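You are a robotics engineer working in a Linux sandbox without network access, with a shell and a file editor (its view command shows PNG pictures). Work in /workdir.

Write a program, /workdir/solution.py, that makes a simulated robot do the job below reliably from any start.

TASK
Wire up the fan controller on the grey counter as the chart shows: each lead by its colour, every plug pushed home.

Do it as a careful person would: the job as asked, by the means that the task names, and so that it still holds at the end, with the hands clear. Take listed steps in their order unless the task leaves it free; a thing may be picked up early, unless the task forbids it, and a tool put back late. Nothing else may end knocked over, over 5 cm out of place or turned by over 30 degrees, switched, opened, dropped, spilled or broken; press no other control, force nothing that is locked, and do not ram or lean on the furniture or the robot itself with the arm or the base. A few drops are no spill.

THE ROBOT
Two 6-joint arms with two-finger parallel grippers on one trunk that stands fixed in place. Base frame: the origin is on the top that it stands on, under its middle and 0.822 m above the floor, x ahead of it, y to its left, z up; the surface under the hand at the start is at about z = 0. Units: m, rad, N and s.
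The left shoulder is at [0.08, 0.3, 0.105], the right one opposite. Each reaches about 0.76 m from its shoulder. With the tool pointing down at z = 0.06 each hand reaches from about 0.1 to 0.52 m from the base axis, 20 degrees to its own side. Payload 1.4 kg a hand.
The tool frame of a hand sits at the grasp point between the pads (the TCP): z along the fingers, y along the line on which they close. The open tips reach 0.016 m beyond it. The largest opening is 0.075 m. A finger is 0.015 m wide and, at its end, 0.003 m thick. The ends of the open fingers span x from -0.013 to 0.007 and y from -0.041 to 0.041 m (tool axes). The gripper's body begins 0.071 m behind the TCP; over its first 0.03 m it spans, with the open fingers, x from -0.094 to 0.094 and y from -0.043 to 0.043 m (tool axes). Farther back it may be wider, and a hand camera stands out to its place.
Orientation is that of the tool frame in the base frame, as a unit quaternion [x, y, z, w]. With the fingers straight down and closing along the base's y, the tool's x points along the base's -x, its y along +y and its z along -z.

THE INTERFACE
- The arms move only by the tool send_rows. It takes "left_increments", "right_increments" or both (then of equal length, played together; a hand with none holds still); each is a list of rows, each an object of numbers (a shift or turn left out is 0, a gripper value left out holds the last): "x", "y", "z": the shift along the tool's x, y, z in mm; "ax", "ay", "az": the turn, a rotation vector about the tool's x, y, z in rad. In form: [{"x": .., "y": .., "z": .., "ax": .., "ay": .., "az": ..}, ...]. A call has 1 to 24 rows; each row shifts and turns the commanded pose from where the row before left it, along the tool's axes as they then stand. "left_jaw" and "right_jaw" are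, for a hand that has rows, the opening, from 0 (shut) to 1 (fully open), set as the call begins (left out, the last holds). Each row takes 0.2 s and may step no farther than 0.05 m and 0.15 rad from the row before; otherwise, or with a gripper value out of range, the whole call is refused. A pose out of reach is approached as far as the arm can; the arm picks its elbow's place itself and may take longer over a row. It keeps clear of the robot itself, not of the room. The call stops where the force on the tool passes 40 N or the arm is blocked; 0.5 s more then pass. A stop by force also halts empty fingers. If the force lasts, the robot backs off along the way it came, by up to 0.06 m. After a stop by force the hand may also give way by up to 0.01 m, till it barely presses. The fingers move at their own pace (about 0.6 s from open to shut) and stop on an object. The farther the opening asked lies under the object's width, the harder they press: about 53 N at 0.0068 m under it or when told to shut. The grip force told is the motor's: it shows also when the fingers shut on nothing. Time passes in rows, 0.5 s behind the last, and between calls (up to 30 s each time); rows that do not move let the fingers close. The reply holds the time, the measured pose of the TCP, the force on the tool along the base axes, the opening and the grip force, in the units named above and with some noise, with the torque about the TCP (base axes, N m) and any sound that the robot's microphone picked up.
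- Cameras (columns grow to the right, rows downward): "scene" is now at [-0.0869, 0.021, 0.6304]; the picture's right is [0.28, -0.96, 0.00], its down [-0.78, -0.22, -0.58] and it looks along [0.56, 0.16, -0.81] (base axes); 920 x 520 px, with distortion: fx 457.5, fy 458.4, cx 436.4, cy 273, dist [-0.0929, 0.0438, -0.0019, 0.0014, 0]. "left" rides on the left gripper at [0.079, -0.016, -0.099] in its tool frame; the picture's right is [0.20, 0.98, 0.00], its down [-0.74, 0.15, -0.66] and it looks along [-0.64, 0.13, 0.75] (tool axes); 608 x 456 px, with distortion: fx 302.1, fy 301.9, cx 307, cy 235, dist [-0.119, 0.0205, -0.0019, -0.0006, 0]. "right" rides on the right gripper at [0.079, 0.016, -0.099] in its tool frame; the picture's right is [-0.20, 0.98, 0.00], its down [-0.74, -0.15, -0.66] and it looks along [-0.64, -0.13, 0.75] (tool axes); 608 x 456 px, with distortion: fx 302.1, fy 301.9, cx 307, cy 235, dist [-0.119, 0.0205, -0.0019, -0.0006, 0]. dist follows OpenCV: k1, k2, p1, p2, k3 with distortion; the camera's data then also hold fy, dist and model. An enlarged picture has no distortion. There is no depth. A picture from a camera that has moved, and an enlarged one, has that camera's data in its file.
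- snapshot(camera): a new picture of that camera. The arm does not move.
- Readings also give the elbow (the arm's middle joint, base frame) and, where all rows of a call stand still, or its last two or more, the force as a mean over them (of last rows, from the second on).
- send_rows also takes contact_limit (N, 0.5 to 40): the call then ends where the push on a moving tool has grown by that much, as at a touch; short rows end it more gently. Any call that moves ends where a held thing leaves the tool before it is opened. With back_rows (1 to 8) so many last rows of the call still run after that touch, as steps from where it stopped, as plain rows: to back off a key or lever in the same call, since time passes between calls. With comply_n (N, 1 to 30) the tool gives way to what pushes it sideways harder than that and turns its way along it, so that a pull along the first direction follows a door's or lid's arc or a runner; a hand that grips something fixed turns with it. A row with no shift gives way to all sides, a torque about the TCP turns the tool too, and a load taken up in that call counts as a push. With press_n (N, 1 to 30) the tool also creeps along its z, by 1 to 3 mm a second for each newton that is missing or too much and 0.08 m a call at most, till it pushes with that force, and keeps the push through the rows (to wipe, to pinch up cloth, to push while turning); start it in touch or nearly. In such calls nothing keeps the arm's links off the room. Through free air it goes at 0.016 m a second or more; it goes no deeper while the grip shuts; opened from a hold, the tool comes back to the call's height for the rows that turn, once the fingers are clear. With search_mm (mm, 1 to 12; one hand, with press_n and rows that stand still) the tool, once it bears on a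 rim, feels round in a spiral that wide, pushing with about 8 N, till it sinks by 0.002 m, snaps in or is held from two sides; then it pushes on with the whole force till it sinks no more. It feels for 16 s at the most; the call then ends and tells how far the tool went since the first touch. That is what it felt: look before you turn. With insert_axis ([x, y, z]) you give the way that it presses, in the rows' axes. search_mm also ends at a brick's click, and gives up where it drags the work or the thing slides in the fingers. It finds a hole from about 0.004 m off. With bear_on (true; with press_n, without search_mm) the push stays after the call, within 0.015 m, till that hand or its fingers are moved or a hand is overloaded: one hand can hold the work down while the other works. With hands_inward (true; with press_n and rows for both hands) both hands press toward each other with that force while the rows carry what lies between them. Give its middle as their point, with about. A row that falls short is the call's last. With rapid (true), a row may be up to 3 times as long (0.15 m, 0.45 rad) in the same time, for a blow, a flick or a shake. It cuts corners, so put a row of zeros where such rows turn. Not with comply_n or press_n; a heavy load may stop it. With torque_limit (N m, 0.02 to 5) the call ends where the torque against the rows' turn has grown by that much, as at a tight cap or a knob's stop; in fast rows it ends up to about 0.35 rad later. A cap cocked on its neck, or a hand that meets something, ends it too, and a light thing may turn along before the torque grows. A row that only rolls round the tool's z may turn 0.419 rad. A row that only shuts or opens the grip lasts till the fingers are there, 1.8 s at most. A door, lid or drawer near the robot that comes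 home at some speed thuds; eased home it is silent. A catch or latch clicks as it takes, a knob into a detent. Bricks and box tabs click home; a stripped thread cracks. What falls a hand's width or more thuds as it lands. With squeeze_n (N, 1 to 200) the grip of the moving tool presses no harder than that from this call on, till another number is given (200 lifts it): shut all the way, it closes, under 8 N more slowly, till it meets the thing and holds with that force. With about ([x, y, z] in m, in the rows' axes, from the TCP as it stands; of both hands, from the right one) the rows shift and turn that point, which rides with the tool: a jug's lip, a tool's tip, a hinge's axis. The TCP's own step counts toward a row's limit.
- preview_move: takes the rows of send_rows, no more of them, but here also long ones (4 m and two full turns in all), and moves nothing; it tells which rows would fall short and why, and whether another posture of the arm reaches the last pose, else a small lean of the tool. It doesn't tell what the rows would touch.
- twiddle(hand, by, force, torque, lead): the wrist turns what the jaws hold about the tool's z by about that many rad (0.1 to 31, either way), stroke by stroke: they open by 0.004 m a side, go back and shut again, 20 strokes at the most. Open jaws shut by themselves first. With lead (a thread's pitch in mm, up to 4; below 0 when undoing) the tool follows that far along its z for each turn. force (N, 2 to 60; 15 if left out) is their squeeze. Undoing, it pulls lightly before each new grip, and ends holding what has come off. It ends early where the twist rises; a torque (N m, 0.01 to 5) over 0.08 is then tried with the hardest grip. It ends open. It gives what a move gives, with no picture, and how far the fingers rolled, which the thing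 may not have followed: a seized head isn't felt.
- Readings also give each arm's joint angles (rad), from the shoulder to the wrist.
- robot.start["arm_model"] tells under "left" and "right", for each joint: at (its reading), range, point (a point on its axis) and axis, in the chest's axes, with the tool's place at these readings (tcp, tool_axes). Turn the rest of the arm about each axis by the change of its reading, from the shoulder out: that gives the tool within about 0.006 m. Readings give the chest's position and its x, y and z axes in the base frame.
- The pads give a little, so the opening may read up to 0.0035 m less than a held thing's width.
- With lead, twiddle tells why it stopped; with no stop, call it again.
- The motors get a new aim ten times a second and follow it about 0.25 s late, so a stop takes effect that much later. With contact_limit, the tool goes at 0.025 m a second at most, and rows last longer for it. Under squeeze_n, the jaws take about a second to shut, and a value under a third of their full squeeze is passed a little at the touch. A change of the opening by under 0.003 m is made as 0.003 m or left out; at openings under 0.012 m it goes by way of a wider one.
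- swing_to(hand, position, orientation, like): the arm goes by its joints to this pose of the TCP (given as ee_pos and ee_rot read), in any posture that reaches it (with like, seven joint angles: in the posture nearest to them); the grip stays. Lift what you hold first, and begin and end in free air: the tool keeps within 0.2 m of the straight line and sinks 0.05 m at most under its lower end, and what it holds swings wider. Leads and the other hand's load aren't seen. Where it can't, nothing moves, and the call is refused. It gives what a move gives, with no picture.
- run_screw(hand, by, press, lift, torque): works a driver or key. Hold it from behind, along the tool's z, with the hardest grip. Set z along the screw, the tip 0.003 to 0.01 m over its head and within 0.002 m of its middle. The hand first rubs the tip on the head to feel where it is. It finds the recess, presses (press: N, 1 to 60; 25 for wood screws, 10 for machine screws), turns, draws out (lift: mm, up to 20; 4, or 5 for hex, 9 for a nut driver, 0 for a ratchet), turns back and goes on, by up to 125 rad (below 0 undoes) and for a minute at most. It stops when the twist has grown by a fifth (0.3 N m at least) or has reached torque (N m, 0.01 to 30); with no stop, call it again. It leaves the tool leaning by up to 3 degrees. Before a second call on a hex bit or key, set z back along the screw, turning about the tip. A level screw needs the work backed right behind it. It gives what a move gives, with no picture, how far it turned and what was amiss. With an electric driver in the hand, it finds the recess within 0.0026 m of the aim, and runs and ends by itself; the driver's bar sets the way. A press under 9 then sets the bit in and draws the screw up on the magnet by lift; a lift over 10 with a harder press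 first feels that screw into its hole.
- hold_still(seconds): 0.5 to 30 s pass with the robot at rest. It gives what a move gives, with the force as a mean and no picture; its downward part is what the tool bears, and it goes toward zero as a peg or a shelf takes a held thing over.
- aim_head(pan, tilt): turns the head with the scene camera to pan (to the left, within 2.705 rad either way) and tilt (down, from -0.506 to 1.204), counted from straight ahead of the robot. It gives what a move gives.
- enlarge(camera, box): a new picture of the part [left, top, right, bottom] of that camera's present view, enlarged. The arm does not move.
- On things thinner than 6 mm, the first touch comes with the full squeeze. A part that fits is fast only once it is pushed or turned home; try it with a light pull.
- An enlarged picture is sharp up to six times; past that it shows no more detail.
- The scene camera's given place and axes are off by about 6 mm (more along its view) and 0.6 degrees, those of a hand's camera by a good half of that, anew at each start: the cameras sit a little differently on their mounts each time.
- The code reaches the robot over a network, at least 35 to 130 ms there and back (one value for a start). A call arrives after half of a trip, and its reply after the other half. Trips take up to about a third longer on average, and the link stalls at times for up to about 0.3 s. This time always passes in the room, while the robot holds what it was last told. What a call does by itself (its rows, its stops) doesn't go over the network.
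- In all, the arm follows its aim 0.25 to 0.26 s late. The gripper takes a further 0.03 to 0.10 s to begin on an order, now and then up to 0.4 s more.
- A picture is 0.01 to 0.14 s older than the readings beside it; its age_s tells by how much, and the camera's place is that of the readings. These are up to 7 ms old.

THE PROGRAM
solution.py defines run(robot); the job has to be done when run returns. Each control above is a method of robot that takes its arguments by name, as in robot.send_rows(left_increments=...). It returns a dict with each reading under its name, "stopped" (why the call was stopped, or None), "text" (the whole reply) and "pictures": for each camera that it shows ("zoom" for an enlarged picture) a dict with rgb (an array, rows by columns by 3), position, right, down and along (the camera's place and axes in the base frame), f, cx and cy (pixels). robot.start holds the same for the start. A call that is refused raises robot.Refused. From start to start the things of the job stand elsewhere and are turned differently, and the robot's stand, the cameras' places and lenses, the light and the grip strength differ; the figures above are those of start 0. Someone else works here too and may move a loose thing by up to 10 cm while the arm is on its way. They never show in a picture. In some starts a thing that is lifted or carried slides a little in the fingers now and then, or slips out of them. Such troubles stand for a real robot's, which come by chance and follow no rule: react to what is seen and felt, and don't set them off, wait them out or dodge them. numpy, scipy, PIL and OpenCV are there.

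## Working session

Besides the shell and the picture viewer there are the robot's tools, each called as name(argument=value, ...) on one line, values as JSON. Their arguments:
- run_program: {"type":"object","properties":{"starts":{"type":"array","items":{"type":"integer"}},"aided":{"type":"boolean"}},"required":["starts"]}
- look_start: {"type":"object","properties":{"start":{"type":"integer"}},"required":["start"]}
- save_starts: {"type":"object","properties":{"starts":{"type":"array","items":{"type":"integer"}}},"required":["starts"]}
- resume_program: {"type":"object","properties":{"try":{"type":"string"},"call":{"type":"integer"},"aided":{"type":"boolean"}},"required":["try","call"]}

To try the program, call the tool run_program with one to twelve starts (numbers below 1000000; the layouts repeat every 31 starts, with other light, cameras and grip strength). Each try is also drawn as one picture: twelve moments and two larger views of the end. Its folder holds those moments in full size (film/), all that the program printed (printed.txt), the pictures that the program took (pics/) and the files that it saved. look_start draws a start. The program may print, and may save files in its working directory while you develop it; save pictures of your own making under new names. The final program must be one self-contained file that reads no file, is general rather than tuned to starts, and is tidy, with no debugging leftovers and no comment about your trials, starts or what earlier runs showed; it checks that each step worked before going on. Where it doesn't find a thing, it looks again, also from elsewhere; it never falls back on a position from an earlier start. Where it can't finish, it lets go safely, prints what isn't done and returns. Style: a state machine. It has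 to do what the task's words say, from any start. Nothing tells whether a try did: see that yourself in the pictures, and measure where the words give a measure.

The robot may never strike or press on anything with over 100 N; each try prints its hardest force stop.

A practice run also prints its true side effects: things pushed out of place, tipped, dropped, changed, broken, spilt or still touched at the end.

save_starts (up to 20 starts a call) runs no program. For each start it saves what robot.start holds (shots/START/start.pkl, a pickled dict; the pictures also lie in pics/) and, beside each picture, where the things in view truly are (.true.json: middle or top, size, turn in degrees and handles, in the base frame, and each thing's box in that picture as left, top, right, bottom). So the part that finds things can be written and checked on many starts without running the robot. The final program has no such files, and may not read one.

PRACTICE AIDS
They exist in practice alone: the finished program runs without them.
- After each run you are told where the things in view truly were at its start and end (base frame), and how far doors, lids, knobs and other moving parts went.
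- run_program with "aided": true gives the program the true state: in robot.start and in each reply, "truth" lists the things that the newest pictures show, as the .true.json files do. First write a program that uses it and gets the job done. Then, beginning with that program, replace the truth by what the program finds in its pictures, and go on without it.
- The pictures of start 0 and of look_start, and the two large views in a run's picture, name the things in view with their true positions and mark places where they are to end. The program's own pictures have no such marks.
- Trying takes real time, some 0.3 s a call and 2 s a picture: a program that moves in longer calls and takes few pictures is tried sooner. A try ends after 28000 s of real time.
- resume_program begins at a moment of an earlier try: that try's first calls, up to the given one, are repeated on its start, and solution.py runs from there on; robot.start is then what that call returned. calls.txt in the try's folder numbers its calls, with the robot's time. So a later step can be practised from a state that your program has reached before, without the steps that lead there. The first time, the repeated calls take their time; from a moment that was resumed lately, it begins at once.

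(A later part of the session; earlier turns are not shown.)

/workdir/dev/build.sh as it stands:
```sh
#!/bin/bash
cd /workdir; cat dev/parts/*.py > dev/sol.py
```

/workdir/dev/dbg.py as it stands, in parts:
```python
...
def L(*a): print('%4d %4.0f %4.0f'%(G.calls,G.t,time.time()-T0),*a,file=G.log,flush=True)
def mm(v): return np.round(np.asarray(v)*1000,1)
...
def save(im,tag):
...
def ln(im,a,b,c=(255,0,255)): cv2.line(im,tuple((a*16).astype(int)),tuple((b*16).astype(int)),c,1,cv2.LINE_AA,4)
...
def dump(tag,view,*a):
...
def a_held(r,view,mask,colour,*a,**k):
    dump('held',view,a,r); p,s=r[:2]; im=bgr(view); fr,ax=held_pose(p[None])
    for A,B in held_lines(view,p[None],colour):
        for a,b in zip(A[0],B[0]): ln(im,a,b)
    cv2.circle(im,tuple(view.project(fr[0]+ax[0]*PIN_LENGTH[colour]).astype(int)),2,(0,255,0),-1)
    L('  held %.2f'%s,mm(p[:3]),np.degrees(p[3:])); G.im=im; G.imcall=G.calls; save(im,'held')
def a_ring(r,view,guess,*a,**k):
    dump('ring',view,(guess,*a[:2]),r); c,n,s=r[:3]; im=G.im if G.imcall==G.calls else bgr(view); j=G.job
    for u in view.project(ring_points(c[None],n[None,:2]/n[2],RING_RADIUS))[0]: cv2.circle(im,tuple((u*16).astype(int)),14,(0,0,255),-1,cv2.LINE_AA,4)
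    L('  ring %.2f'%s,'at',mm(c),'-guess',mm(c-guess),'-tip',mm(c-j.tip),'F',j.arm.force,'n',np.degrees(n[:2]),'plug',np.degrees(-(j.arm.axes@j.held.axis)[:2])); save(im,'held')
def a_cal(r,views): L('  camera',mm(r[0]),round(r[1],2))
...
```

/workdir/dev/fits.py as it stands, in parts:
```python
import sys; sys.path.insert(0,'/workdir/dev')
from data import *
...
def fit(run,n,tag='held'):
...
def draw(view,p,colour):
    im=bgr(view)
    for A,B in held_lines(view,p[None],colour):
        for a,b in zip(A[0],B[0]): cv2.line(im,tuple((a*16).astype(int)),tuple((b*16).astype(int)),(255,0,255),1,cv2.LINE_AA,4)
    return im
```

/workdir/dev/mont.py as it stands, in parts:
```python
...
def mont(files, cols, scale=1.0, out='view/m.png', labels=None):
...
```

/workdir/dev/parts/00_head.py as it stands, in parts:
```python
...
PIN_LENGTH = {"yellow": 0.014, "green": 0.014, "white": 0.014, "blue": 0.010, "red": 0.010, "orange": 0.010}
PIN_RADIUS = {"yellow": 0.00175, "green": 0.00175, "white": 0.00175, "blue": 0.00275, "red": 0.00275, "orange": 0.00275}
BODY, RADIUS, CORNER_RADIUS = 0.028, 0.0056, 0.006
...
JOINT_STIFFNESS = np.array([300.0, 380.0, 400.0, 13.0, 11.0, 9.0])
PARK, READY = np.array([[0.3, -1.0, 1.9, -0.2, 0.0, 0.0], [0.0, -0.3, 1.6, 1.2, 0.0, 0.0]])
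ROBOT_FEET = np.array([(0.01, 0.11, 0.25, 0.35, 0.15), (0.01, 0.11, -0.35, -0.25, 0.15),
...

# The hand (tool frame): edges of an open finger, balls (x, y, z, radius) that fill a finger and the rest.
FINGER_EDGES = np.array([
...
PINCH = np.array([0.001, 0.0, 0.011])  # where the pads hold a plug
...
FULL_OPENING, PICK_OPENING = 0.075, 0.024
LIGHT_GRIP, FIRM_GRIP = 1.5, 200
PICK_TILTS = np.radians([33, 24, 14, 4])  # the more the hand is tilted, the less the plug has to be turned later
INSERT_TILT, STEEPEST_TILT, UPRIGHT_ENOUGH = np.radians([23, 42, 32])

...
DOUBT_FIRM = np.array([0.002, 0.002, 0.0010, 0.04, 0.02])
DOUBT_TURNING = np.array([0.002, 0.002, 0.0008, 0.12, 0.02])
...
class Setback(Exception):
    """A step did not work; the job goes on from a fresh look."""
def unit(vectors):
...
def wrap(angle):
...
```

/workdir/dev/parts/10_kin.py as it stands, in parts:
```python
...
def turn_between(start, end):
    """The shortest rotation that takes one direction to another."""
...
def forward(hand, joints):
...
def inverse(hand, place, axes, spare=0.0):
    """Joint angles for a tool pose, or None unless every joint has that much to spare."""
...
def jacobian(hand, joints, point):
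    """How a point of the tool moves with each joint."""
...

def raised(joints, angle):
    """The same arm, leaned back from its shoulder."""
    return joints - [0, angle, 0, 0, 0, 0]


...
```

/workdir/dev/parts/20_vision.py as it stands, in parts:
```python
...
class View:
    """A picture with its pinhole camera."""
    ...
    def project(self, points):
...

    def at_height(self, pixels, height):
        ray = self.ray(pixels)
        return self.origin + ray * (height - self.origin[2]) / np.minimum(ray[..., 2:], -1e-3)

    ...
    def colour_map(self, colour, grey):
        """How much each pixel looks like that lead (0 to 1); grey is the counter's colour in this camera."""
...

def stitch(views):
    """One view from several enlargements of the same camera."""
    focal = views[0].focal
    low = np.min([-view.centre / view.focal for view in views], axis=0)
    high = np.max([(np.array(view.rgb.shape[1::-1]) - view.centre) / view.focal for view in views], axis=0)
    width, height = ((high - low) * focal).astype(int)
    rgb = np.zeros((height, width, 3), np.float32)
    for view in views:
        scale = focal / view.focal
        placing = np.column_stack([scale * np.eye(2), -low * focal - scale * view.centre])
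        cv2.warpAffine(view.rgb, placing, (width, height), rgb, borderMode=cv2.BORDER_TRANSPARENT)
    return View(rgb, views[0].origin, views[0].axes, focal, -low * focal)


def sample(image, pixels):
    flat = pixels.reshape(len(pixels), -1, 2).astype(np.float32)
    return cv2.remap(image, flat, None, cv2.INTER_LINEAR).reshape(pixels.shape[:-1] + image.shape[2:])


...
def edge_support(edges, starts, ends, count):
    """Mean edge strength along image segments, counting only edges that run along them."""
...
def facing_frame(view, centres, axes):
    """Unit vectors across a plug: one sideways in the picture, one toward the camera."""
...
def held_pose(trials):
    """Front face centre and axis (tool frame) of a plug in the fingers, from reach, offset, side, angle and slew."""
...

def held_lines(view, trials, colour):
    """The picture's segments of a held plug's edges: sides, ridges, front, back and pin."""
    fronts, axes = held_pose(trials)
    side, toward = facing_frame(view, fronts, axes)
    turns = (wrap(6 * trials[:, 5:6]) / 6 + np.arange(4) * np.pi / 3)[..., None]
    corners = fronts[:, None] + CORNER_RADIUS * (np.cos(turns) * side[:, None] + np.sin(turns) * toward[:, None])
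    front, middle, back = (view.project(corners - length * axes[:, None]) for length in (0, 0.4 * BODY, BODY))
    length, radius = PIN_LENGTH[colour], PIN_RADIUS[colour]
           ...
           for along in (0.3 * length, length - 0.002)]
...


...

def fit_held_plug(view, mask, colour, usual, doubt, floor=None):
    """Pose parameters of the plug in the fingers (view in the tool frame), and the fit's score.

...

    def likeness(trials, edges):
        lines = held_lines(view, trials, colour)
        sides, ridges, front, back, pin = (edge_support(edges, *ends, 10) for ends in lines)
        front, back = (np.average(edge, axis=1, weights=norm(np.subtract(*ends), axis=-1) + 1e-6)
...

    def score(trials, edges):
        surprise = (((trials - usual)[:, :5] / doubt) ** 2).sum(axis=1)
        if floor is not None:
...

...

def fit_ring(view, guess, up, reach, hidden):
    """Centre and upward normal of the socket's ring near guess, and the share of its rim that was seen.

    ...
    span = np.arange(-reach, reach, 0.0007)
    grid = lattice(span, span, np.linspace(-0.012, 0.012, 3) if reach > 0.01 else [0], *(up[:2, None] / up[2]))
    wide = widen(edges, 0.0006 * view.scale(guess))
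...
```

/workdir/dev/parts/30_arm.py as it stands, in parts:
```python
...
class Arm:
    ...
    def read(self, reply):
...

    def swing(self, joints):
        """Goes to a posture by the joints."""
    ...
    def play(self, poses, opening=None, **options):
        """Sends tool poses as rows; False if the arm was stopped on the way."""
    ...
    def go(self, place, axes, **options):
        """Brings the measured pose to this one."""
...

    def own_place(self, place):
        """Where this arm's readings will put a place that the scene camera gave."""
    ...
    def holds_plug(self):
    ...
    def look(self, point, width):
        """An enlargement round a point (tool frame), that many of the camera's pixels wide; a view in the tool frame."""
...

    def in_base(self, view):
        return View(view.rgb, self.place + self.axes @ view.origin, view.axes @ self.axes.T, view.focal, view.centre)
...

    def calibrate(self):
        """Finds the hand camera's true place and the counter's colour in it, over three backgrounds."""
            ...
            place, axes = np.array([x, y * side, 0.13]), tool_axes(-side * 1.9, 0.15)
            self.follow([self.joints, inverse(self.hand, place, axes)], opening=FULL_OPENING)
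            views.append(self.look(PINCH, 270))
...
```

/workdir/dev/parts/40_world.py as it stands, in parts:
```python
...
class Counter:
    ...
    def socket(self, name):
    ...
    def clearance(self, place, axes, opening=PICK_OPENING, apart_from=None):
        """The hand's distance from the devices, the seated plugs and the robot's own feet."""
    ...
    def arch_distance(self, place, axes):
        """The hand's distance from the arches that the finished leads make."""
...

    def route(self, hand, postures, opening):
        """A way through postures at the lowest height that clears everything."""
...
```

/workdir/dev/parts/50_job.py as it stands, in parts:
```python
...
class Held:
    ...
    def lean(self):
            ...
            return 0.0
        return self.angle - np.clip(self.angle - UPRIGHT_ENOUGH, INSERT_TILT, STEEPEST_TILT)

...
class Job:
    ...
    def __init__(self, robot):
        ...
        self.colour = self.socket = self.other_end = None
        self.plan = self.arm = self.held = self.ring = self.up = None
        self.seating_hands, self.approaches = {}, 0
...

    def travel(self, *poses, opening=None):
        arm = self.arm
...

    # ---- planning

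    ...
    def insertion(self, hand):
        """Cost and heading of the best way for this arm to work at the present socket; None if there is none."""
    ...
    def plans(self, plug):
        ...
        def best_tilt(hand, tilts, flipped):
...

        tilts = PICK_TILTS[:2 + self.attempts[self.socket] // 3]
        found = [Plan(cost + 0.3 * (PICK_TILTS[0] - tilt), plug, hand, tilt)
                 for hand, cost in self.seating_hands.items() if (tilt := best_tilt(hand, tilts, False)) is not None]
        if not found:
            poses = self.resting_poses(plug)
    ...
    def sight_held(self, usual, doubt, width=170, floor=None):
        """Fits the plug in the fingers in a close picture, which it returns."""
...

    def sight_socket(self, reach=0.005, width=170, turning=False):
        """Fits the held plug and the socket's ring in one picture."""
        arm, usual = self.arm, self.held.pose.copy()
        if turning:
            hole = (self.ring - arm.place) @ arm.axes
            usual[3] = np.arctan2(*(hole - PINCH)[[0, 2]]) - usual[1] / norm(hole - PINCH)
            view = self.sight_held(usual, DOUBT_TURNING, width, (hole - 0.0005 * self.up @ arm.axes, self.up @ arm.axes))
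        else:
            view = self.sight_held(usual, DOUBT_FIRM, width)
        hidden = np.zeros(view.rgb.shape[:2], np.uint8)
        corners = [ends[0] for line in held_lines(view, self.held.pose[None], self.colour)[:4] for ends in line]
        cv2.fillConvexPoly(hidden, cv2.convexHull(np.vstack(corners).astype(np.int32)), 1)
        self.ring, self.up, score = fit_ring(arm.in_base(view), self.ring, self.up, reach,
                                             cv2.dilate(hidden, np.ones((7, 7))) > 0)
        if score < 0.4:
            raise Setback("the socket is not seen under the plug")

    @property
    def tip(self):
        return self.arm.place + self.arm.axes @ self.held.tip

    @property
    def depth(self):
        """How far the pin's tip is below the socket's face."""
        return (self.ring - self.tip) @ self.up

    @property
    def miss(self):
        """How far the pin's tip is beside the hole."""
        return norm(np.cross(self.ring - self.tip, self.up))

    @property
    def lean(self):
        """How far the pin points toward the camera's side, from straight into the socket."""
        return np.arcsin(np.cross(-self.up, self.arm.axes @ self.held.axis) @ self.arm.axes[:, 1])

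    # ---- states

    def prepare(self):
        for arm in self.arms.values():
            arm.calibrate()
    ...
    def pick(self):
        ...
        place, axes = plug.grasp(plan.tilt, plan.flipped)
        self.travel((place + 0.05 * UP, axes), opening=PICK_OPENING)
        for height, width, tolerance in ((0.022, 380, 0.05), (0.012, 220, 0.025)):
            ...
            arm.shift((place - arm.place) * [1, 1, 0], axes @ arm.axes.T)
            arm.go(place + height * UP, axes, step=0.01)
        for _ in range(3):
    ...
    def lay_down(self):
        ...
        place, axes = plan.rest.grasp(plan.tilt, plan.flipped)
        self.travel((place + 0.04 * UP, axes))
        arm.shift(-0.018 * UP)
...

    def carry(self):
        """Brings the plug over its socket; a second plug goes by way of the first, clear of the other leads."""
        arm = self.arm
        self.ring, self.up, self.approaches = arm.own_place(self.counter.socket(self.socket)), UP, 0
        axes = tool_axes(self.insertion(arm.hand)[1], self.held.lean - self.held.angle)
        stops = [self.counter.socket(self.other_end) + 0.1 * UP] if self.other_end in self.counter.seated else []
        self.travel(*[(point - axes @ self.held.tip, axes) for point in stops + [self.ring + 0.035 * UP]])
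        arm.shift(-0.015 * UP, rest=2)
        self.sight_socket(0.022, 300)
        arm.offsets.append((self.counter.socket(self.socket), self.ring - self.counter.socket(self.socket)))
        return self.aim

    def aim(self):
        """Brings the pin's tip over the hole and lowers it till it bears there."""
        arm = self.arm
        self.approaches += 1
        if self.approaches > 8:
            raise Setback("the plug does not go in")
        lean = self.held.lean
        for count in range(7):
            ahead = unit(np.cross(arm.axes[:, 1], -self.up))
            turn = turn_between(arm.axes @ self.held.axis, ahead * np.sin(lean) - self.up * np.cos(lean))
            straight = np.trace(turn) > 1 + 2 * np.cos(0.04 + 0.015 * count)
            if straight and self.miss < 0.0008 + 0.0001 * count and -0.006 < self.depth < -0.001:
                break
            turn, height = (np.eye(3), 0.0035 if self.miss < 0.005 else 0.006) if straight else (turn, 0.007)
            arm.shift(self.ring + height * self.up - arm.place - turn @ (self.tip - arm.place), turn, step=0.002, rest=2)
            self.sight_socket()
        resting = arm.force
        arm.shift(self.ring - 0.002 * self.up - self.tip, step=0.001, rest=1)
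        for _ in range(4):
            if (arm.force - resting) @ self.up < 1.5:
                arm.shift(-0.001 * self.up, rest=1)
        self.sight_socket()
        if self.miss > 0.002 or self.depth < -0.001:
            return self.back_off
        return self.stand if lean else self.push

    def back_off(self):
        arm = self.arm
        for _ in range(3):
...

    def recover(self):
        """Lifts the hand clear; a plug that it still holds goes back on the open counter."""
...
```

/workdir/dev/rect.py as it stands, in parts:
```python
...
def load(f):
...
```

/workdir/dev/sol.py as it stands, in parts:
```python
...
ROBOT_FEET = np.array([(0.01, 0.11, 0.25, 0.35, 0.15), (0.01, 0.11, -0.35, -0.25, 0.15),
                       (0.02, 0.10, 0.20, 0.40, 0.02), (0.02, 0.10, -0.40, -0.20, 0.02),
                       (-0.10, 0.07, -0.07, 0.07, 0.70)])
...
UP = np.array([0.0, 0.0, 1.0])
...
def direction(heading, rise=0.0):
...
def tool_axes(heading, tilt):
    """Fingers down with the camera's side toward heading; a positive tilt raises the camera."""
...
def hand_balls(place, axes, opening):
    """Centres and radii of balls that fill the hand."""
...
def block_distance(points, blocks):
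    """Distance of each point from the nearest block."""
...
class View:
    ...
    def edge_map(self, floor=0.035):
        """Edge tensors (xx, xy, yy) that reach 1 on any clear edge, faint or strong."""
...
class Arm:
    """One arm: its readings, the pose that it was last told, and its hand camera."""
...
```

View /workdir/view/m0.png

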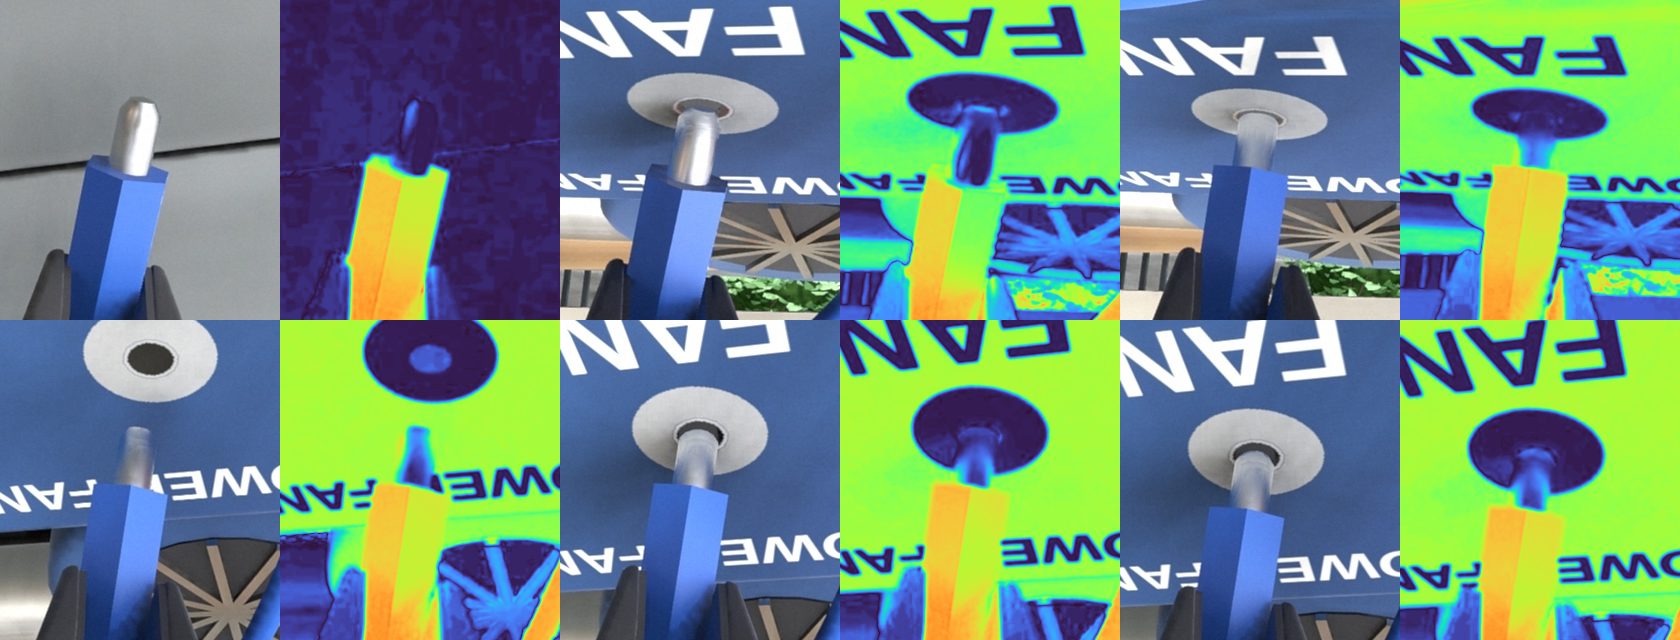

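```bash
cd /workdir && cat > solution.py <<'E'
import sys; sys.path.insert(0,'/workdir/dev')
import numpy as np, pickle, re
from sol import *
def run(robot):
    a=Arm(robot,'left'); out=[]; f=open('out.txt','w')
    def rows(path): return [dict(zip(("x","y","z","ax","ay","az"),map(float,[*(e[0]-s[0])@s[1]*1000,*Rotation.from_matrix(s[1].T@e[1]).as_rotvec()]))) for s,e in zip(path,path[1:])]
    for target,bear in [((0.06,0.3),b) for b in (0,-0.5,-1.0,-1.4,0.7)]+[((0,0),b) for b in (0,0.5,0.9)]:
      for tilt in (-0.5,0,0.3,0.58):
        for z in (0.02,0.07):
            d=direction(bear); axes=tool_axes(bear+np.pi,tilt)
            ps=[(np.array([*target,z])+d*r,axes) for r in np.arange(0.30,0.09,-0.01)]
            r=robot.preview_move(left_increments=rows([a.told,(ps[0][0]+0.05*UP,axes)]+ps))
            t=r['text']; out.append((target,bear,tilt,z,ps,t)); print(target,bear,tilt,z,t[:260].replace('\n',' | '),file=f,flush=True)
    pickle.dump(out,open('out.pkl','wb'))
E
```

```text
(no output)
```

run_program(starts=[0])

```text
start 0: the program ran to its end; ended at 4 s after 64 calls; force stops 0; side effects: none; picture: runs/030_start0/film.png
truly, at the start (base frame, m): yellow lead middle [0.345, 0.491, 0.002]; yellow plug middle [0.366, 0.359, 0.006], turned -162.0 degrees; yellow plug middle [0.408, 0.373, 0.006], turned 18.0 degrees; green lead middle [0.235, -0.189, 0.002]; green plug middle [0.204, -0.059, 0.006], turned -176.0 degrees; green plug middle [0.248, -0.056, 0.006], turned 4.0 degrees; white lead middle [0.417, -0.247, 0.002]; white plug middle [0.403, -0.115, 0.006], turned 176.0 degrees; white plug middle [0.447, -0.118, 0.006], turned -4.0 degrees; blue lead middle [0.207, 0.465, 0.002]; blue plug middle [0.186, 0.335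, 0.006], turned -180.0 degrees; blue plug middle [0.23, 0.336, 0.006], turned -180.0 degrees; red lead middle [0.262, 0.169, 0.002]; red plug middle [0.234, 0.041, 0.006], turned 178.0 degrees; red plug middle [0.278, 0.039, 0.006], turned 143.0 degrees; orange lead middle [0.355, -0.226, 0.002]
truly, at the end (base frame, m): yellow lead middle [0.345, 0.491, 0.002]; yellow plug middle [0.366, 0.359, 0.006], turned -162.0 degrees; yellow plug middle [0.408, 0.373, 0.006], turned 18.0 degrees; green lead middle [0.235, -0.189, 0.002]; green plug middle [0.204, -0.059, 0.006], turned -176.0 degrees; green plug middle [0.248, -0.056, 0.006], turned 4.0 degrees; white lead middle [0.417, -0.247, 0.002]; white plug middle [0.403, -0.115, 0.006], turned 176.0 degrees; white plug middle [0.447, -0.118, 0.006], turned -4.0 degrees; blue lead middle [0.207, 0.465, 0.002]; blue plug middle [0.186, 0.335, 0.006], turned -180.0 degrees; blue plug middle [0.23, 0.336, 0.006], turned -180.0 degrees; red lead middle [0.262, 0.169, 0.002]; red plug middle [0.234, 0.041, 0.006], turned 178.0 degrees; red plug middle [0.278, 0.039, 0.006], turned 143.0 degrees; orange lead middle [0.355, -0.226, 0.002]
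```

```bash
cd /workdir && head -8 runs/030_start0/out.txt
```

```text
(0.06, 0.3) 0 -0.5 0.02 left hand would fall short: row 12, 13, 14, 15, 16, 17, 18, 19, 20, 21, 22 (row 12: the arm would meet the robot's body; short by 0.005 m and 0.0 rad; no clear posture reaches the last pose from here)
(0.06, 0.3) 0 -0.5 0.07 left hand would fall short: row 12, 13, 14, 15, 16, 17, 18, 19, 20, 21, 22 (row 12: the arm would meet the robot's body; short by 0.009 m and 0.0 rad; no clear posture reaches the last pose from here; it does with the tool turned by [0.332, 0.367, 0.175] rad a
(0.06, 0.3) 0 0 0.02 left hand would fall short: row 16, 17, 18, 19, 20, 21, 22 (row 16: the arm would meet the robot's body; short by 0.004 m and 0.0 rad; no clear posture reaches the last pose from here; it does with the tool turned by [0.367, 0.367, 0.0] rad about the base axes
(0.06, 0.3) 0 0 0.07 left hand would fall short: row 19, 20, 21, 22 (row 19: the arm would meet the robot's body; short by 0.006 m and 0.0 rad; no clear posture reaches the last pose from here; it does with the tool turned by [0.192, 0.192, 0.0] rad about the base axes)
(0.06, 0.3) 0 0.3 0.02 left hand would fall short: row 20, 21, 22 (row 20: the arm would meet the robot's body; short by 0.011 m and 0.0 rad; no clear posture reaches the last pose from here; it does with the tool turned by [0.0, 0.262, 0.0] rad about the base axes)
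(0.06, 0.3) 0 0.3 0.07 left hand would fall short: row 1, 22 (row 1: joint 4 at its end (1 is at the shoulder); short by 0.022 m and 0.175 rad; no clear posture reaches the last pose from here; it does with the tool turned by [-0.175, 0.192, 0.052] rad about the base axes)
(0.06, 0.3) 0 0.58 0.02 left hand would fall short: row 1, 2, 3, 4 (row 1: joint 4 at its end (1 is at the shoulder); short by 0.05 m and 0.436 rad; another posture of the arm reaches the last pose)
(0.06, 0.3) 0 0.58 0.07 left hand would fall short: row 1, 2, 3, 4, 5, 6, 7, 8, 9, 10 (row 1: joint 4 at its end (1 is at the shoulder); short by 0.032 m and 0.489 rad; another posture of the arm reaches the last pose)
```

```bash
cd /workdir && python - <<'E'
import sys; sys.path.insert(0,'dev')
from sol import *
import pickle,re
np.set_printoptions(precision=0,suppress=True)
for target,bear,tilt,z,ps,t in pickle.load(open('runs/030_start0/out.pkl','rb')):
    m=re.search(r'\(row (\d+): the arm would meet[^;]*; short by ([\d.]+)',t)
    if not m: continue
    k=int(m[1])-2
    if k<1: print('early',target,bear,tilt,z); continue
    p,axes=ps[k]; p=p+direction(bear)*float(m[2]); cam=p+axes@[0.088,0,-0.11]
    c,r=hand_balls(p,axes,0.075); d=block_distance(c,ROBOT_FEET)-r
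    print(target,bear,tilt,z,'cam',cam*1000,'r %.0f'%(norm(cam[:2]-target)*1000),'clear %.0f ball %d'%(d.min()*1000,d.argmin()))
E
```

```text
(0.06, 0.3) 0 -0.5 0.02 cam [135. 300.  74.] r 75 clear 5 ball 23
(0.06, 0.3) 0 -0.5 0.07 cam [139. 300. 124.] r 79 clear 9 ball 23
(0.06, 0.3) 0 0 0.02 cam [136. 300. 130.] r 76 clear 6 ball 23
(0.06, 0.3) 0 0 0.07 cam [108. 300. 180.] r 48 clear 10 ball 23
(0.06, 0.3) 0 0.3 0.02 cam [139. 300. 151.] r 79 clear 9 ball 23
(0.06, 0.3) -0.5 -0.5 0.02 cam [125. 265.  74.] r 74 clear -11 ball 23
(0.06, 0.3) -0.5 -0.5 0.07 cam [129. 262. 124.] r 79 clear -6 ball 23
(0.06, 0.3) -0.5 0 0.02 cam [127. 264. 130.] r 76 clear -9 ball 23
(0.06, 0.3) -0.5 0 0.07 cam [103. 277. 180.] r 49 clear 10 ball 23
(0.06, 0.3) -0.5 0.3 0.02 cam [130. 262. 151.] r 79 clear -6 ball 23
(0.06, 0.3) -1.0 -0.5 0.02 cam [101. 237.  74.] r 75 clear -13 ball 24
(0.06, 0.3) -1.0 -0.5 0.07 cam [103. 233. 124.] r 79 clear -10 ball 24
(0.06, 0.3) -1.0 0 0.02 cam [101. 236. 130.] r 76 clear -12 ball 24
(0.06, 0.3) -1.0 0 0.07 cam [ 86. 259. 180.] r 49 clear 10 ball 23
(0.06, 0.3) -1.0 0.3 0.02 cam [103. 233. 151.] r 79 clear -9 ball 24
(0.06, 0.3) -1.4 -0.5 0.02 cam [ 73. 226.  74.] r 75 clear -19 ball 11
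(0.06, 0.3) -1.4 -0.5 0.07 cam [ 73. 222. 124.] r 79 clear -18 ball 11
(0.06, 0.3) -1.4 0 0.02 cam [ 73. 225. 130.] r 76 clear -18 ball 11
(0.06, 0.3) -1.4 0 0.07 cam [ 68. 251. 180.] r 50 clear -4 ball 11
(0.06, 0.3) -1.4 0.3 0.02 cam [ 91. 119. 151.] r 183 clear -28 ball 13
(0.06, 0.3) 0.7 -0.5 0.02 cam [117. 348.  74.] r 74 clear -13 ball 24
(0.06, 0.3) 0.7 -0.5 0.07 cam [120. 350. 124.] r 78 clear -10 ball 24
(0.06, 0.3) 0.7 0 0.02 cam [118. 349. 130.] r 76 clear -12 ball 24
(0.06, 0.3) 0.7 0 0.07 cam [ 97. 331. 180.] r 48 clear 10 ball 23
(0.06, 0.3) 0.7 0.3 0.02 cam [120. 351. 151.] r 78 clear -10 ball 24
(0, 0) 0 -0.5 0.02 cam [45.  0. 74.] r 45 clear -45 ball 23
(0, 0) 0 -0.5 0.07 cam [ 22.   0. 124.] r 22 clear -68 ball 23
(0, 0) 0 0 0.02 cam [ 20.  -0. 130.] r 20 clear -70 ball 23
(0, 0) 0.5 -0.5 0.02 cam [39. 21. 74.] r 44 clear -57 ball 24
(0, 0) 0.5 -0.5 0.07 cam [ 18.  10. 124.] r 20 clear -70 ball 24
(0, 0) 0.9 -0.5 0.02 cam [ 88. 110.  74.] r 141 clear 13 ball 6
(0, 0) 0.9 0 0.02 cam [ 97. 122. 130.] r 156 clear 14 ball 6
(0, 0) 0.9 0.3 0.02 cam [113. 143. 151.] r 182 clear 8 ball 0
(0, 0) 0.9 0.58 0.02 cam [131. 165. 160.] r 211 clear 3 ball 0
```

```bash
cd /workdir && python - <<'E'
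def edit(p):
    global s,path
    path='dev/parts/'+p; s=open(path).read()
def done(): open(path,'w').write(s)
def sub(a,b,new):
    global s
    i=s.index(a); j=s.index(b,i) if b else len(s)
    s=s[:i]+new+s[j:]
def rep(a,b):
    global s
    assert a in s,a
    s=s.replace(a,b)
edit('00_head.py')
sub('PARK, READY','# The hand (tool','''JOINT_LAG = np.array([2.0, 5.0, 4.0, 9.0, 9.0, 8.0]) / 1000  # how far friction leaves a joint behind its command
PARK = {"left": np.array([1.2, -0.1, 1.4, 1.3, 0.0, 0.0]), "right": np.array([-0.9, -0.2, 1.5, 1.4, 0.0, 0.0])}
ROBOT_FEET = np.array([(0.0, 0.125, 0.24, 0.36, 0.165), (0.0, 0.125, -0.36, -0.24, 0.165),
                       (0.02, 0.10, 0.20, 0.40, 0.02), (0.02, 0.10, -0.40, -0.20, 0.02),
                       (-0.10, 0.07, -0.07, 0.07, 0.70)])

''')
rep("np.radians([33, 24, 14, 4])","np.radians([33, 24, 14])")
rep("INSERT_TILT, STEEPEST_TILT, UPRIGHT_ENOUGH = np.radians([23, 42, 32])","INSERT_TILT, UPRIGHT_ENOUGH, STEEPEST_TILT, GREATEST_LEAN = np.radians([23, 37, 43, 32])")
done()
edit('10_kin.py')
sub('def raised','def at_height','')
done()
edit('20_vision.py')
sub('def stitch','def sample','''def stitch(views):
    """One view from several overlapping enlargements of the same camera, brought to the first one's exposure."""
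    focal = views[0].focal
    low = np.min([-view.centre / view.focal for view in views], axis=0)
    high = np.max([(np.array(view.rgb.shape[1::-1]) - view.centre) / view.focal for view in views], axis=0)
    width, height = ((high - low) * focal).astype(int)
    rgb = np.zeros((height, width, 3), np.float32)
    for view in views:
        scale = focal / view.focal
        placing = np.column_stack([scale * np.eye(2), -low * focal - scale * view.centre])
        part = cv2.warpAffine(view.rgb + 1, placing, (width, height), borderValue=(np.nan,) * 3)
        inside = np.isfinite(part[..., 0])
        shared = inside & (rgb[..., 0] > 0)
        rgb[inside] = part[inside] * (np.median(rgb[shared] / part[shared], axis=0) if shared.any() else 1)
    return View(rgb, views[0].origin, views[0].axes, focal, -low * focal)


''')
sub('def held_lines','def fit_held_plug','''def held_corners(view, trials, behind):
    """The picture's points of a held plug's four nearest ridges, at these distances behind its front."""
    fronts, axes = held_pose(trials)
    side, toward = facing_frame(view, fronts, axes)
    turns = (wrap(6 * trials[:, 5:6]) / 6 + np.arange(4) * np.pi / 3)[..., None]
    corners = fronts[:, None] + CORNER_RADIUS * (np.cos(turns) * side[:, None] + np.sin(turns) * toward[:, None])
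    return [view.project(corners - length * axes[:, None]) for length in behind]


def held_edges(view, edges, trials, colour):
    """How well a held plug's sides, ridges, ends and pin lie on edges, while no edge crosses its faces."""
    front, near, farther, middle, back = held_corners(view, trials, (0, 0.002, 0.0035, 0.4 * BODY, BODY))
    fronts, axes = held_pose(trials)
    flanks = PIN_RADIUS[colour] * facing_frame(view, fronts, axes)[0][:, None] * [[1], [-1]]
    root, tip = (view.project((fronts + along * axes)[:, None] + flanks)
                 for along in (0.3 * PIN_LENGTH[colour], PIN_LENGTH[colour] - 0.002))

    def lengthwise(starts, ends):
        return edge_support(edges, starts, ends, 10).mean(axis=1)

    def crosswise(corners):
        return np.average(edge_support(edges, corners[:, :3], corners[:, 1:], 6), axis=1,
                          weights=norm(np.diff(corners, axis=1), axis=-1) + 1e-6)

    return (2 * lengthwise(front[:, ::3], middle[:, ::3]) + 1.5 * lengthwise(front[:, 1:3], back[:, 1:3])
            + lengthwise(root, tip) + 2.5 * crosswise(front) + 0.7 * crosswise(back)
            - 1.2 * np.maximum(crosswise(near), crosswise(farther))) / 7.7


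def held_colour(view, mask, trials, gap=0.0012):
    """How well a held plug fills a colour map, and how sharply the map ends at its sides and front."""
    fronts, axes = held_pose(trials)
    side, toward = facing_frame(view, fronts, axes)
    slant = np.sign(np.sum(axes * (view.origin - fronts), axis=1))[:, None]
    along, across = np.tile([0.002, 0.005, 0.008], 2), np.repeat([1, -1], 3)
    cap, middle = np.array([-0.8, -0.55, 0.55, 0.8]), np.array([-0.2, 0, 0.2])

    def tint(lengthwise, sideways, depth):
        points = (fronts[:, None] + lengthwise[:, None] * axes[:, None]
                  + sideways[:, None] * side[:, None] + depth[..., None] * toward[:, None])
        return sample(mask, view.project(points)).mean(axis=1)

    bulge = -slant * np.sqrt(1 - cap ** 2) * RADIUS
    sides = tint(-along, across * (RADIUS - gap), 0 * along) - tint(-along, across * (RADIUS + gap), 0 * along)
    front = tint(0 * cap - gap, cap * RADIUS, bulge) - tint(0 * cap + gap, cap * RADIUS, bulge)
    face = tint(0 * middle - gap, middle * RADIUS, 0 * middle + RADIUS)
    return (sides + front) / 2 + 0.7 * (face - 1)


''')
sub('        lines = held_lines(view, trials, colour)\n        sides','    def score(trials, edges):\n        surprise','''        return held_edges(view, edges, trials, colour) + 0.4 * held_colour(view, mask, trials)

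''')
rep("def fit_ring(view, guess, up, reach, hidden):","def fit_ring(view, guess, reach, hidden):")
rep("else [0], *(up[:2, None] / up[2]))","else [0], [0], [0])")
done()
edit('30_arm.py')
sub('    def swing','    def own_place','''    def play(self, poses, step, rest=0, opening=None, **options):
        """Leads the tool along straight lines through poses; False if it was stopped or fell short."""
        if opening is not None:
            options[self.hand + "_jaw"] = opening / FULL_OPENING
        path = [self.told]
        for place, axes in poses:
            start, start_axes = path[-1]
            turn = Rotation.from_matrix(start_axes.T @ axes).as_rotvec()
            count = int(np.ceil(max(norm(place - start) / step, norm(turn) / 0.14)))
            path += [(start + (place - start) * part, start_axes @ Rotation.from_rotvec(turn * part).as_matrix())
                     for part in np.arange(1, count + 1) / max(count, 1)]
        path += path[-1:] * rest
        return all(self.send(path[first:first + 25], options) for first in range(0, len(path) - 1, 24))

    def send(self, path, options):
        rows = [dict(zip(("x", "y", "z", "ax", "ay", "az"), map(float, [
            *(end[0] - start[0]) @ start[1] * 1000, *Rotation.from_matrix(start[1].T @ end[1]).as_rotvec()])))
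                for start, end in zip(path, path[1:])]
        reply = self.robot.send_rows(**{self.hand + "_increments": rows}, **options)
        self.read(reply)
        self.told, self.parked = path[-1], False
        if "out of reach" in reply["text"]:
            self.told = self.place, self.axes
            return False
        if self.stopped:
            named = re.search(r"stopped in row (\\d+)", reply["text"])
            row = max(int(named[1]), 1) if named else len(rows)
            (start, _), (end, axes) = path[row - 1:row + 1]
            line = unit(end - start)
            self.told = end + line * (line @ (self.place - end)), axes
        return not self.stopped

    def shift(self, offset, turn=np.eye(3), step=0.02, **options):
        """Shifts and turns the told pose (base axes)."""
        return self.play([(self.told[0] + offset, turn @ self.told[1])], step, **options)

    def grip(self, opening, **options):
        self.play([], 1, rest=4, opening=opening, **options)

    def touch(self, depth, limit=3.0):
        """Sinks until the hand meets something; False if it met nothing."""
        self.shift(-depth * UP, step=0.003, contact_limit=limit)
        return bool(self.stopped)

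    def follow(self, postures, step=0.03, **options):
        """Goes through postures along straight lines of the joints."""
        poses = []
        for start, end in zip([self.posture, *postures], postures):
            for count in range(1, 200):
                leg = [forward(self.hand, start + (end - start) * part / count) for part in range(count + 1)]
                if all(norm(a[0] - b[0]) < step and np.trace(a[1].T @ b[1]) > 1 + 2 * np.cos(0.13)
                       for a, b in zip(leg, leg[1:])):
                    break
            poses += leg[1:]
        return self.play(poses, step, **options)

    def solve(self, place, axes):
        joints = inverse(self.hand, place, axes, -0.05)
        if joints is None:
            raise Setback("the place is out of reach")
        return joints

    def settle(self, offset, turn=np.eye(3)):
        """Shifts and turns the tool finely: each joint arrives as if the hand sank, so that it always lags alike."""
        place, axes = self.told[0] + offset, turn @ self.told[1]
        joints = self.solve(place, axes)
        rising = self.solve(place + 0.006 * UP, axes) - joints
        run_up = np.where(rising < -1e-6, -1, 1) * np.maximum(abs(rising), 2.5 * JOINT_LAG)
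        return self.follow([joints + run_up, joints], step=0.004, rest=2)

    def press(self, offsets, point, force):
        """Leads the tool from where it is through offsets while a point of it (tool frame) exerts this force."""
        place, axes = forward(self.hand, self.joints)
        way = [self.joints] + [self.solve(place + offset, axes) for offset in offsets]
        return self.follow([joints + force @ jacobian(self.hand, joints, point) / JOINT_STIFFNESS
                            + np.clip(4 * (joints - last), -JOINT_LAG, JOINT_LAG) for last, joints in zip(way, way[1:])],
                           step=0.005, rest=2)

''')
sub('    def in_base','    def calibrate','''    def in_base(self, view, axes):
        return View(view.rgb, self.place + axes @ view.origin, view.axes @ axes.T, view.focal, view.centre)

    def look_at(self, point, width):
        return self.in_base(self.look((point - self.place) @ self.axes, width), self.axes)

''')
rep("self.follow([self.joints, inverse(self.hand, place, axes)], opening","self.follow([self.solve(place, axes)], opening")
done()
edit('40_world.py')
sub('    def route',None,'''    def route(self, hand, postures, heed_arches):
        """A way through postures at the lowest height that clears everything."""
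        def room(joints):
            place, axes = forward(hand, joints)
            return min(self.clearance(place, axes), self.arch_distance(place, axes) if heed_arches else 1)

        level = [start + (end - start) * part for start, end in zip(postures, postures[1:])
                 for part in np.linspace(0, 1, 7)]
        for height in (0.08, 0.11, 0.14, 0.17, 0.20) + (0.23, 0.26) * heed_arches:
            way = [at_height(hand, joints, height) for joints in level]
            if all(room(joints) > 0.025 for joints in way[1:-1]):
                break
        return [*way, postures[-1]]
''')
done()
edit('50_job.py')
rep("np.clip(self.angle - UPRIGHT_ENOUGH, INSERT_TILT, STEEPEST_TILT)","np.clip(self.angle - GREATEST_LEAN, INSERT_TILT, STEEPEST_TILT)")
rep("self.ring = self.up = None","self.ring = self.level = None")
sub('    def travel','    # ---- planning','''    def travel(self, *goals, **options):
        """Takes the working arm through postures, over everything that stands between them."""
        arm = self.arm
        way = self.counter.route(arm.hand, [arm.posture, *goals], not arm.holds_plug())
        if not arm.follow(way[6:] if arm.parked and way[0][0] == way[6][0] else way, **options):
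            raise Setback("the arm was stopped on its way")

    def park(self, arm):
        """Takes an arm out of the scene camera's sight."""
        if not arm.parked:
            arm.parked = arm.follow([at_height(arm.hand, arm.posture, max(arm.place[2], 0.24)), PARK[arm.hand]], step=0.045)

''')
rep("way[6:] if arm.parked and way[0][0] == way[6][0] else way","way[1:] if arm.parked else way")
rep("        tilts = PICK_TILTS[:2 + self.attempts[self.socket] // 3]\n","")
rep("best_tilt(hand, tilts, False)) is not None]\n        if not found","best_tilt(hand, PICK_TILTS, False)) is not None]\n        if not found")
sub('    def sight_socket','    # ---- states','''    def sight_socket(self, reach=0.005, width=170, turning=False):
        """Fits the held plug and the socket's ring in one picture; the ring's face also tells the true vertical."""
        arm, usual = self.arm, self.held.pose.copy()
        if turning:
            hole, up = (self.ring - arm.place) @ self.axes, UP @ self.axes
            usual[3] = np.arctan2(*(hole - PINCH)[[0, 2]]) - usual[1] / norm(hole - PINCH)
            view = self.sight_held(usual, DOUBT_TURNING, width, (hole - 0.0005 * up, up))
        else:
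            view = self.sight_held(usual, DOUBT_FIRM, width)
        hidden = np.zeros(view.rgb.shape[:2], np.uint8)
        corners = np.hstack(held_corners(view, self.held.pose[None], (0, BODY)))[0]
        cv2.fillConvexPoly(hidden, cv2.convexHull(corners.astype(np.int32)), 1)
        ring, up, score = fit_ring(arm.in_base(view, self.axes), self.ring, reach, cv2.dilate(hidden, np.ones((7, 7))) > 0)
        if score < 0.4:
            raise Setback("the socket is not seen under the plug")
        righting = turn_between(up, UP)
        self.ring, self.level = arm.place + righting @ (ring - arm.place), righting @ self.level

    @property
    def axes(self):
        """The tool's true axes."""
        return self.level @ self.arm.axes

    @property
    def to_hole(self):
        """The way from the pin's tip to the middle of the socket's face."""
        return self.ring - self.arm.place - self.axes @ self.held.tip

    @property
    def depth(self):
        return self.to_hole[2]

    @property
    def miss(self):
        return norm(self.to_hole[:2])

    @property
    def lean(self):
        """How far the pin points toward the camera's side, from straight into the socket."""
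        return np.arcsin(np.cross(-UP, self.axes @ self.held.axis) @ self.axes[:, 1])

''')
rep("self.travel((place + 0.05 * UP, axes), opening=PICK_OPENING)","self.travel(arm.solve(place + 0.05 * UP, axes), opening=PICK_OPENING)")
rep("            arm.go(place + height * UP, axes, step=0.01)","            if not arm.shift(place + height * UP - arm.place, axes @ arm.axes.T, step=0.01):\n                raise Setback(\"the hand cannot get to the plug\")")
rep("self.travel((place + 0.04 * UP, axes))","self.travel(arm.solve(place + 0.04 * UP, axes))")
sub('    def carry','    def recover','''    def carry(self):
        """Brings the plug over its socket; a second plug goes by way of the first, clear of the other leads."""
        arm, counter = self.arm, self.counter
        self.ring, self.level, self.approaches = arm.own_place(counter.socket(self.socket)), np.eye(3), 0
        axes = tool_axes(self.insertion(arm.hand)[1], self.held.lean - self.held.angle)
        stops = [counter.socket(self.other_end) + 0.1 * UP] if self.other_end in counter.seated else []
        postures = [inverse(arm.hand, point - axes @ self.held.tip, axes) for point in stops]
        self.travel(*[joints for joints in postures if joints is not None],
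                    arm.solve(self.ring + 0.035 * UP - axes @ self.held.tip, axes))
        arm.settle(-0.015 * UP)
        self.sight_socket(0.022, 300)
        arm.offsets.append((counter.socket(self.socket), self.ring - counter.socket(self.socket)))
        return self.aim

    def aim(self):
        """Brings the pin's tip over the hole and lowers it till it bears there."""
        arm = self.arm
        self.approaches += 1
        if self.approaches > 8:
            raise Setback("the plug does not go in")
        lean = self.held.lean
        for count in range(6):
            ahead = unit(np.cross(UP, self.axes[:, 1]))
            turn = turn_between(self.axes @ self.held.axis, ahead * np.sin(lean) - UP * np.cos(lean))
            straight = np.trace(turn) > 1 + 2 * np.cos(0.04 + 0.015 * count)
            if count and straight and self.miss < 0.0008 + 0.0001 * count and -0.007 < self.depth < -0.001:
                break
            turn = np.eye(3) if straight else turn
            arm.settle(self.ring + 0.004 * UP - arm.place - turn @ self.axes @ self.held.tip, turn)
            self.sight_socket()
        resting = arm.force[2]
        arm.shift(self.to_hole * [0.5, 0.5, 1] - 0.002 * UP, step=0.001, rest=1)
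        for _ in range(3):
            if arm.force[2] < resting + 1.2:
                arm.shift(-0.001 * UP, rest=1)
        self.sight_socket()
        if self.miss > 0.002 or self.depth < -0.001:
            return self.back_off
        return self.stand if lean else self.push

    def back_off(self):
        for pull in (0, 5, 12):
            self.arm.press([(self.depth + 0.005) * UP], self.held.tip, pull * UP)
            self.sight_socket()
            if self.depth < -0.002:
                break
        return self.aim

    def stand(self):
        """With the pin's tip caught in the hole, leads the hand round it in a light grip till the plug is upright."""
        arm, effort = self.arm, 1.2
        arm.grip(0, squeeze_n=LIGHT_GRIP)
        for _ in range(8):
            lean, axis, across = self.lean, self.axes @ self.held.axis, self.axes[:, 1]
            step, length = min(lean + 0.03, 0.25), (self.held.tip - PINCH) @ self.held.axis
            turns = [Rotation.from_rotvec(-across * step * part) for part in (1 / 3, 2 / 3, 1)]
            offsets = [length * (axis - turn.apply(axis) * (1 - 0.1 * turn.magnitude())) for turn in turns]
            axis = turns[1].apply(axis)
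            arm.press(offsets, self.held.tip, 1.5 * axis + effort * np.cross(across, axis))
            self.sight_socket(turning=True)
            if self.lean < 0.05 or self.miss > 0.003 or self.held.reach < 0.013:
                break
            effort += 0.5 * (lean - self.lean < 0.6 * step)
        arm.press([np.zeros(3)], self.held.tip, -1.5 * UP)
        arm.grip(0, squeeze_n=FIRM_GRIP)
        self.sight_socket()
        upright = abs(self.lean) < 0.1 and not self.held.lean
        return self.push if upright and self.miss < 0.002 else self.back_off

    def push(self):
        """Pushes the plug home, harder only once its pin is seen to have entered."""
        arm = self.arm
        arm.heard = ""
        for force in (3, 7):
            arm.press([-0.001 * UP], self.held.tip, -force * UP)
        self.sight_socket()
        if abs(self.lean) > 0.12 or self.miss > 0.002 or self.depth < 0.0015:
            return self.back_off
        for force in range(11, 30, 3):
            arm.press([-0.001 * UP], self.held.tip, -force * UP)
            if arm.stopped or "snap" in arm.heard and arm.force[2] > 14:
                break
        self.sight_socket(0.008)
        if self.depth < PIN_LENGTH[self.colour] - 0.002:
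            return self.back_off
        self.counter.seated[self.socket] = self.colour
        return self.release

    def release(self):
        arm = self.arm
        arm.press([np.zeros(3)], self.held.tip, -1.0 * UP)
        arm.grip(PICK_OPENING)
        arm.shift(-0.08 * arm.axes[:, 2], step=0.01, contact_limit=5)
        return self.survey

''')
done()
path='dev/dbg.py'; s=open(path).read()
rep('''    for A,B in held_lines(view,p[None],colour):
        for a,b in zip(A[0],B[0]): ln(im,a,b)
''','''    A,B=[c[0] for c in held_corners(view,p[None],(0,BODY))]
    for a,b in [*zip(A,B),*zip(A,A[1:]),*zip(B,B[1:])]: ln(im,a,b)
''')
rep("mm(p[:3]),np.degrees(p[3:]))","mm(p[:3]),np.degrees([*p[3:5],wrap(6*p[5])/6]))")
sub("    L('  ring %.2f'%s","; save(im,'held')\ndef a_cal","    R=turn_between(n,UP); L('  ring %.2f'%s,'moved',mm(R@(c-j.arm.place)+j.arm.place-guess),'to_hole',mm(R@(c-j.arm.place-j.axes@j.held.tip)),'F',j.arm.force,'n',np.degrees(n[:2]),'plug',np.degrees(-(R@j.axes@j.held.axis)[:2]))")
rep("(guess,*a[:2])","(guess,a[0])")
done()
path='dev/fits.py'; s=open(path).read()
rep('''    for A,B in held_lines(view,p[None],colour):
        for a,b in zip(A[0],B[0]): cv2''','''    A,B=[c[0] for c in held_corners(view,p[None],(0,BODY))]
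    for a,b in [*zip(A,B),*zip(A,A[1:]),*zip(B,B[1:])]: cv2''')
done()
E
sh dev/build.sh; python - <<'E'
import sys; sys.path.insert(0,'/workdir/dev')
from fits import *
for h in PARK: print(forward(h,PARK[h])[0])
for ns in ([164,168,171,173,176],[188,190,192,194,196,198,200,202,204,210,212]):
  p=None
  for n in ns:
    v,g,c,a,r=fit('028',n); p=r[0] if p is None else p
    t=time.time(); p,s=fit_held_plug(v,v.colour_map(c,g),c,p,DOUBT_FIRM); print(n,p[:3]*1000,np.degrees(p[3:]),round(s,2),round(time.time()-t,2))
E
```

```text
[0.17 0.58 0.26]
[ 0.22 -0.5   0.25]
164 [20.03 -3.16  0.2 ] [ 77.33  -0.26 -26.68] 1.04 0.07
168 [20.03 -3.16  0.2 ] [ 77.33  -0.26 -26.68] 0.78 0.22
171 [20.03 -3.16  0.2 ] [ 77.33  -0.26 -26.68] 0.79 0.23
173 [20.03 -3.16  0.2 ] [ 77.33  -0.26 -26.68] 0.73 0.22
176 [20.03 -3.16  0.2 ] [ 77.33  -0.26 -26.68] 0.66 0.22
188 [19.58 -2.39 -0.24] [  45.67    0.52 -148.68] 0.89 0.21
190 [19.58 -2.39 -0.24] [  45.67    0.52 -148.68] 0.69 0.21
192 [19.58 -2.39 -0.24] [  45.67    0.52 -148.68] 0.75 0.22
194 [19.58 -2.39 -0.24] [  45.67    0.52 -148.68] 0.57 0.22
196 [19.58 -2.39 -0.24] [  45.67    0.52 -148.68] 0.66 0.22
198 [19.58 -2.39 -0.24] [  45.67    0.52 -148.68] 0.58 0.22
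200 [19.58 -2.39 -0.24] [  45.67    0.52 -148.68] 0.67 0.22
202 [19.58 -2.39 -0.24] [  45.67    0.52 -148.68] 0.52 0.22
204 [19.58 -2.39 -0.24] [  45.67    0.52 -148.68] 0.52 0.21
210 [19.11 -2.33 -0.14] [ 46.22   0.27 -88.35] 0.59 0.21
212 [19.11 -2.33 -0.14] [ 46.22   0.27 -88.35] 0.54 0.22
```

```bash
cd /workdir && python - <<'E'
import sys; sys.path.insert(0,'/workdir/dev')
from fits import *
p=fit('028',188)[4][0]; ims=[]
for n in (194,202,204):
    v,g,c,a,r=fit('028',n); e=v.edge_map(); T=p[None]
    f,n1,n2,m,b=held_corners(v,T,(0,0.002,0.0035,0.4*BODY,BODY))
    print(n,'sides',edge_support(e,f[:,::3],m[:,::3],10),'ridge',edge_support(e,f[:,1:3],b[:,1:3],10),'front',edge_support(e,f[:,:3],f[:,1:],6),'back',edge_support(e,b[:,:3],b[:,1:],6),'in',edge_support(e,n1[:,:3],n1[:,1:],6),held_colour(v,v.colour_map(c,g),T))
    ims+=[draw(v,p,c)[150:,180:420],cv2.cvtColor((np.clip(e[...,0]+e[...,2],0,1)*255).astype(np.uint8),cv2.COLOR_GRAY2BGR)[150:,180:420]]
mont([cv2.resize(i,None,fx=1.3,fy=1.3) for i in ims],6,1,'view/m0.png',['']*12)
E
```

```text
194 sides [[0.72 0.48]] ridge [[0.6  0.71]] front [[0.83 0.43 0.54]] back [[0.   0.14 0.15]] in [[0.82 0.04 0.04]] [0.22]
202 sides [[0.66 0.48]] ridge [[0.63 0.71]] front [[0.25 0.33 0.63]] back [[0.   0.12 0.14]] in [[0.9  0.02 0.03]] [0.16]
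204 sides [[0.51 0.67]] ridge [[0.64 0.72]] front [[0.77 0.61 0.56]] back [[0.   0.17 0.15]] in [[0.75 0.06 0.04]] [0.]
```

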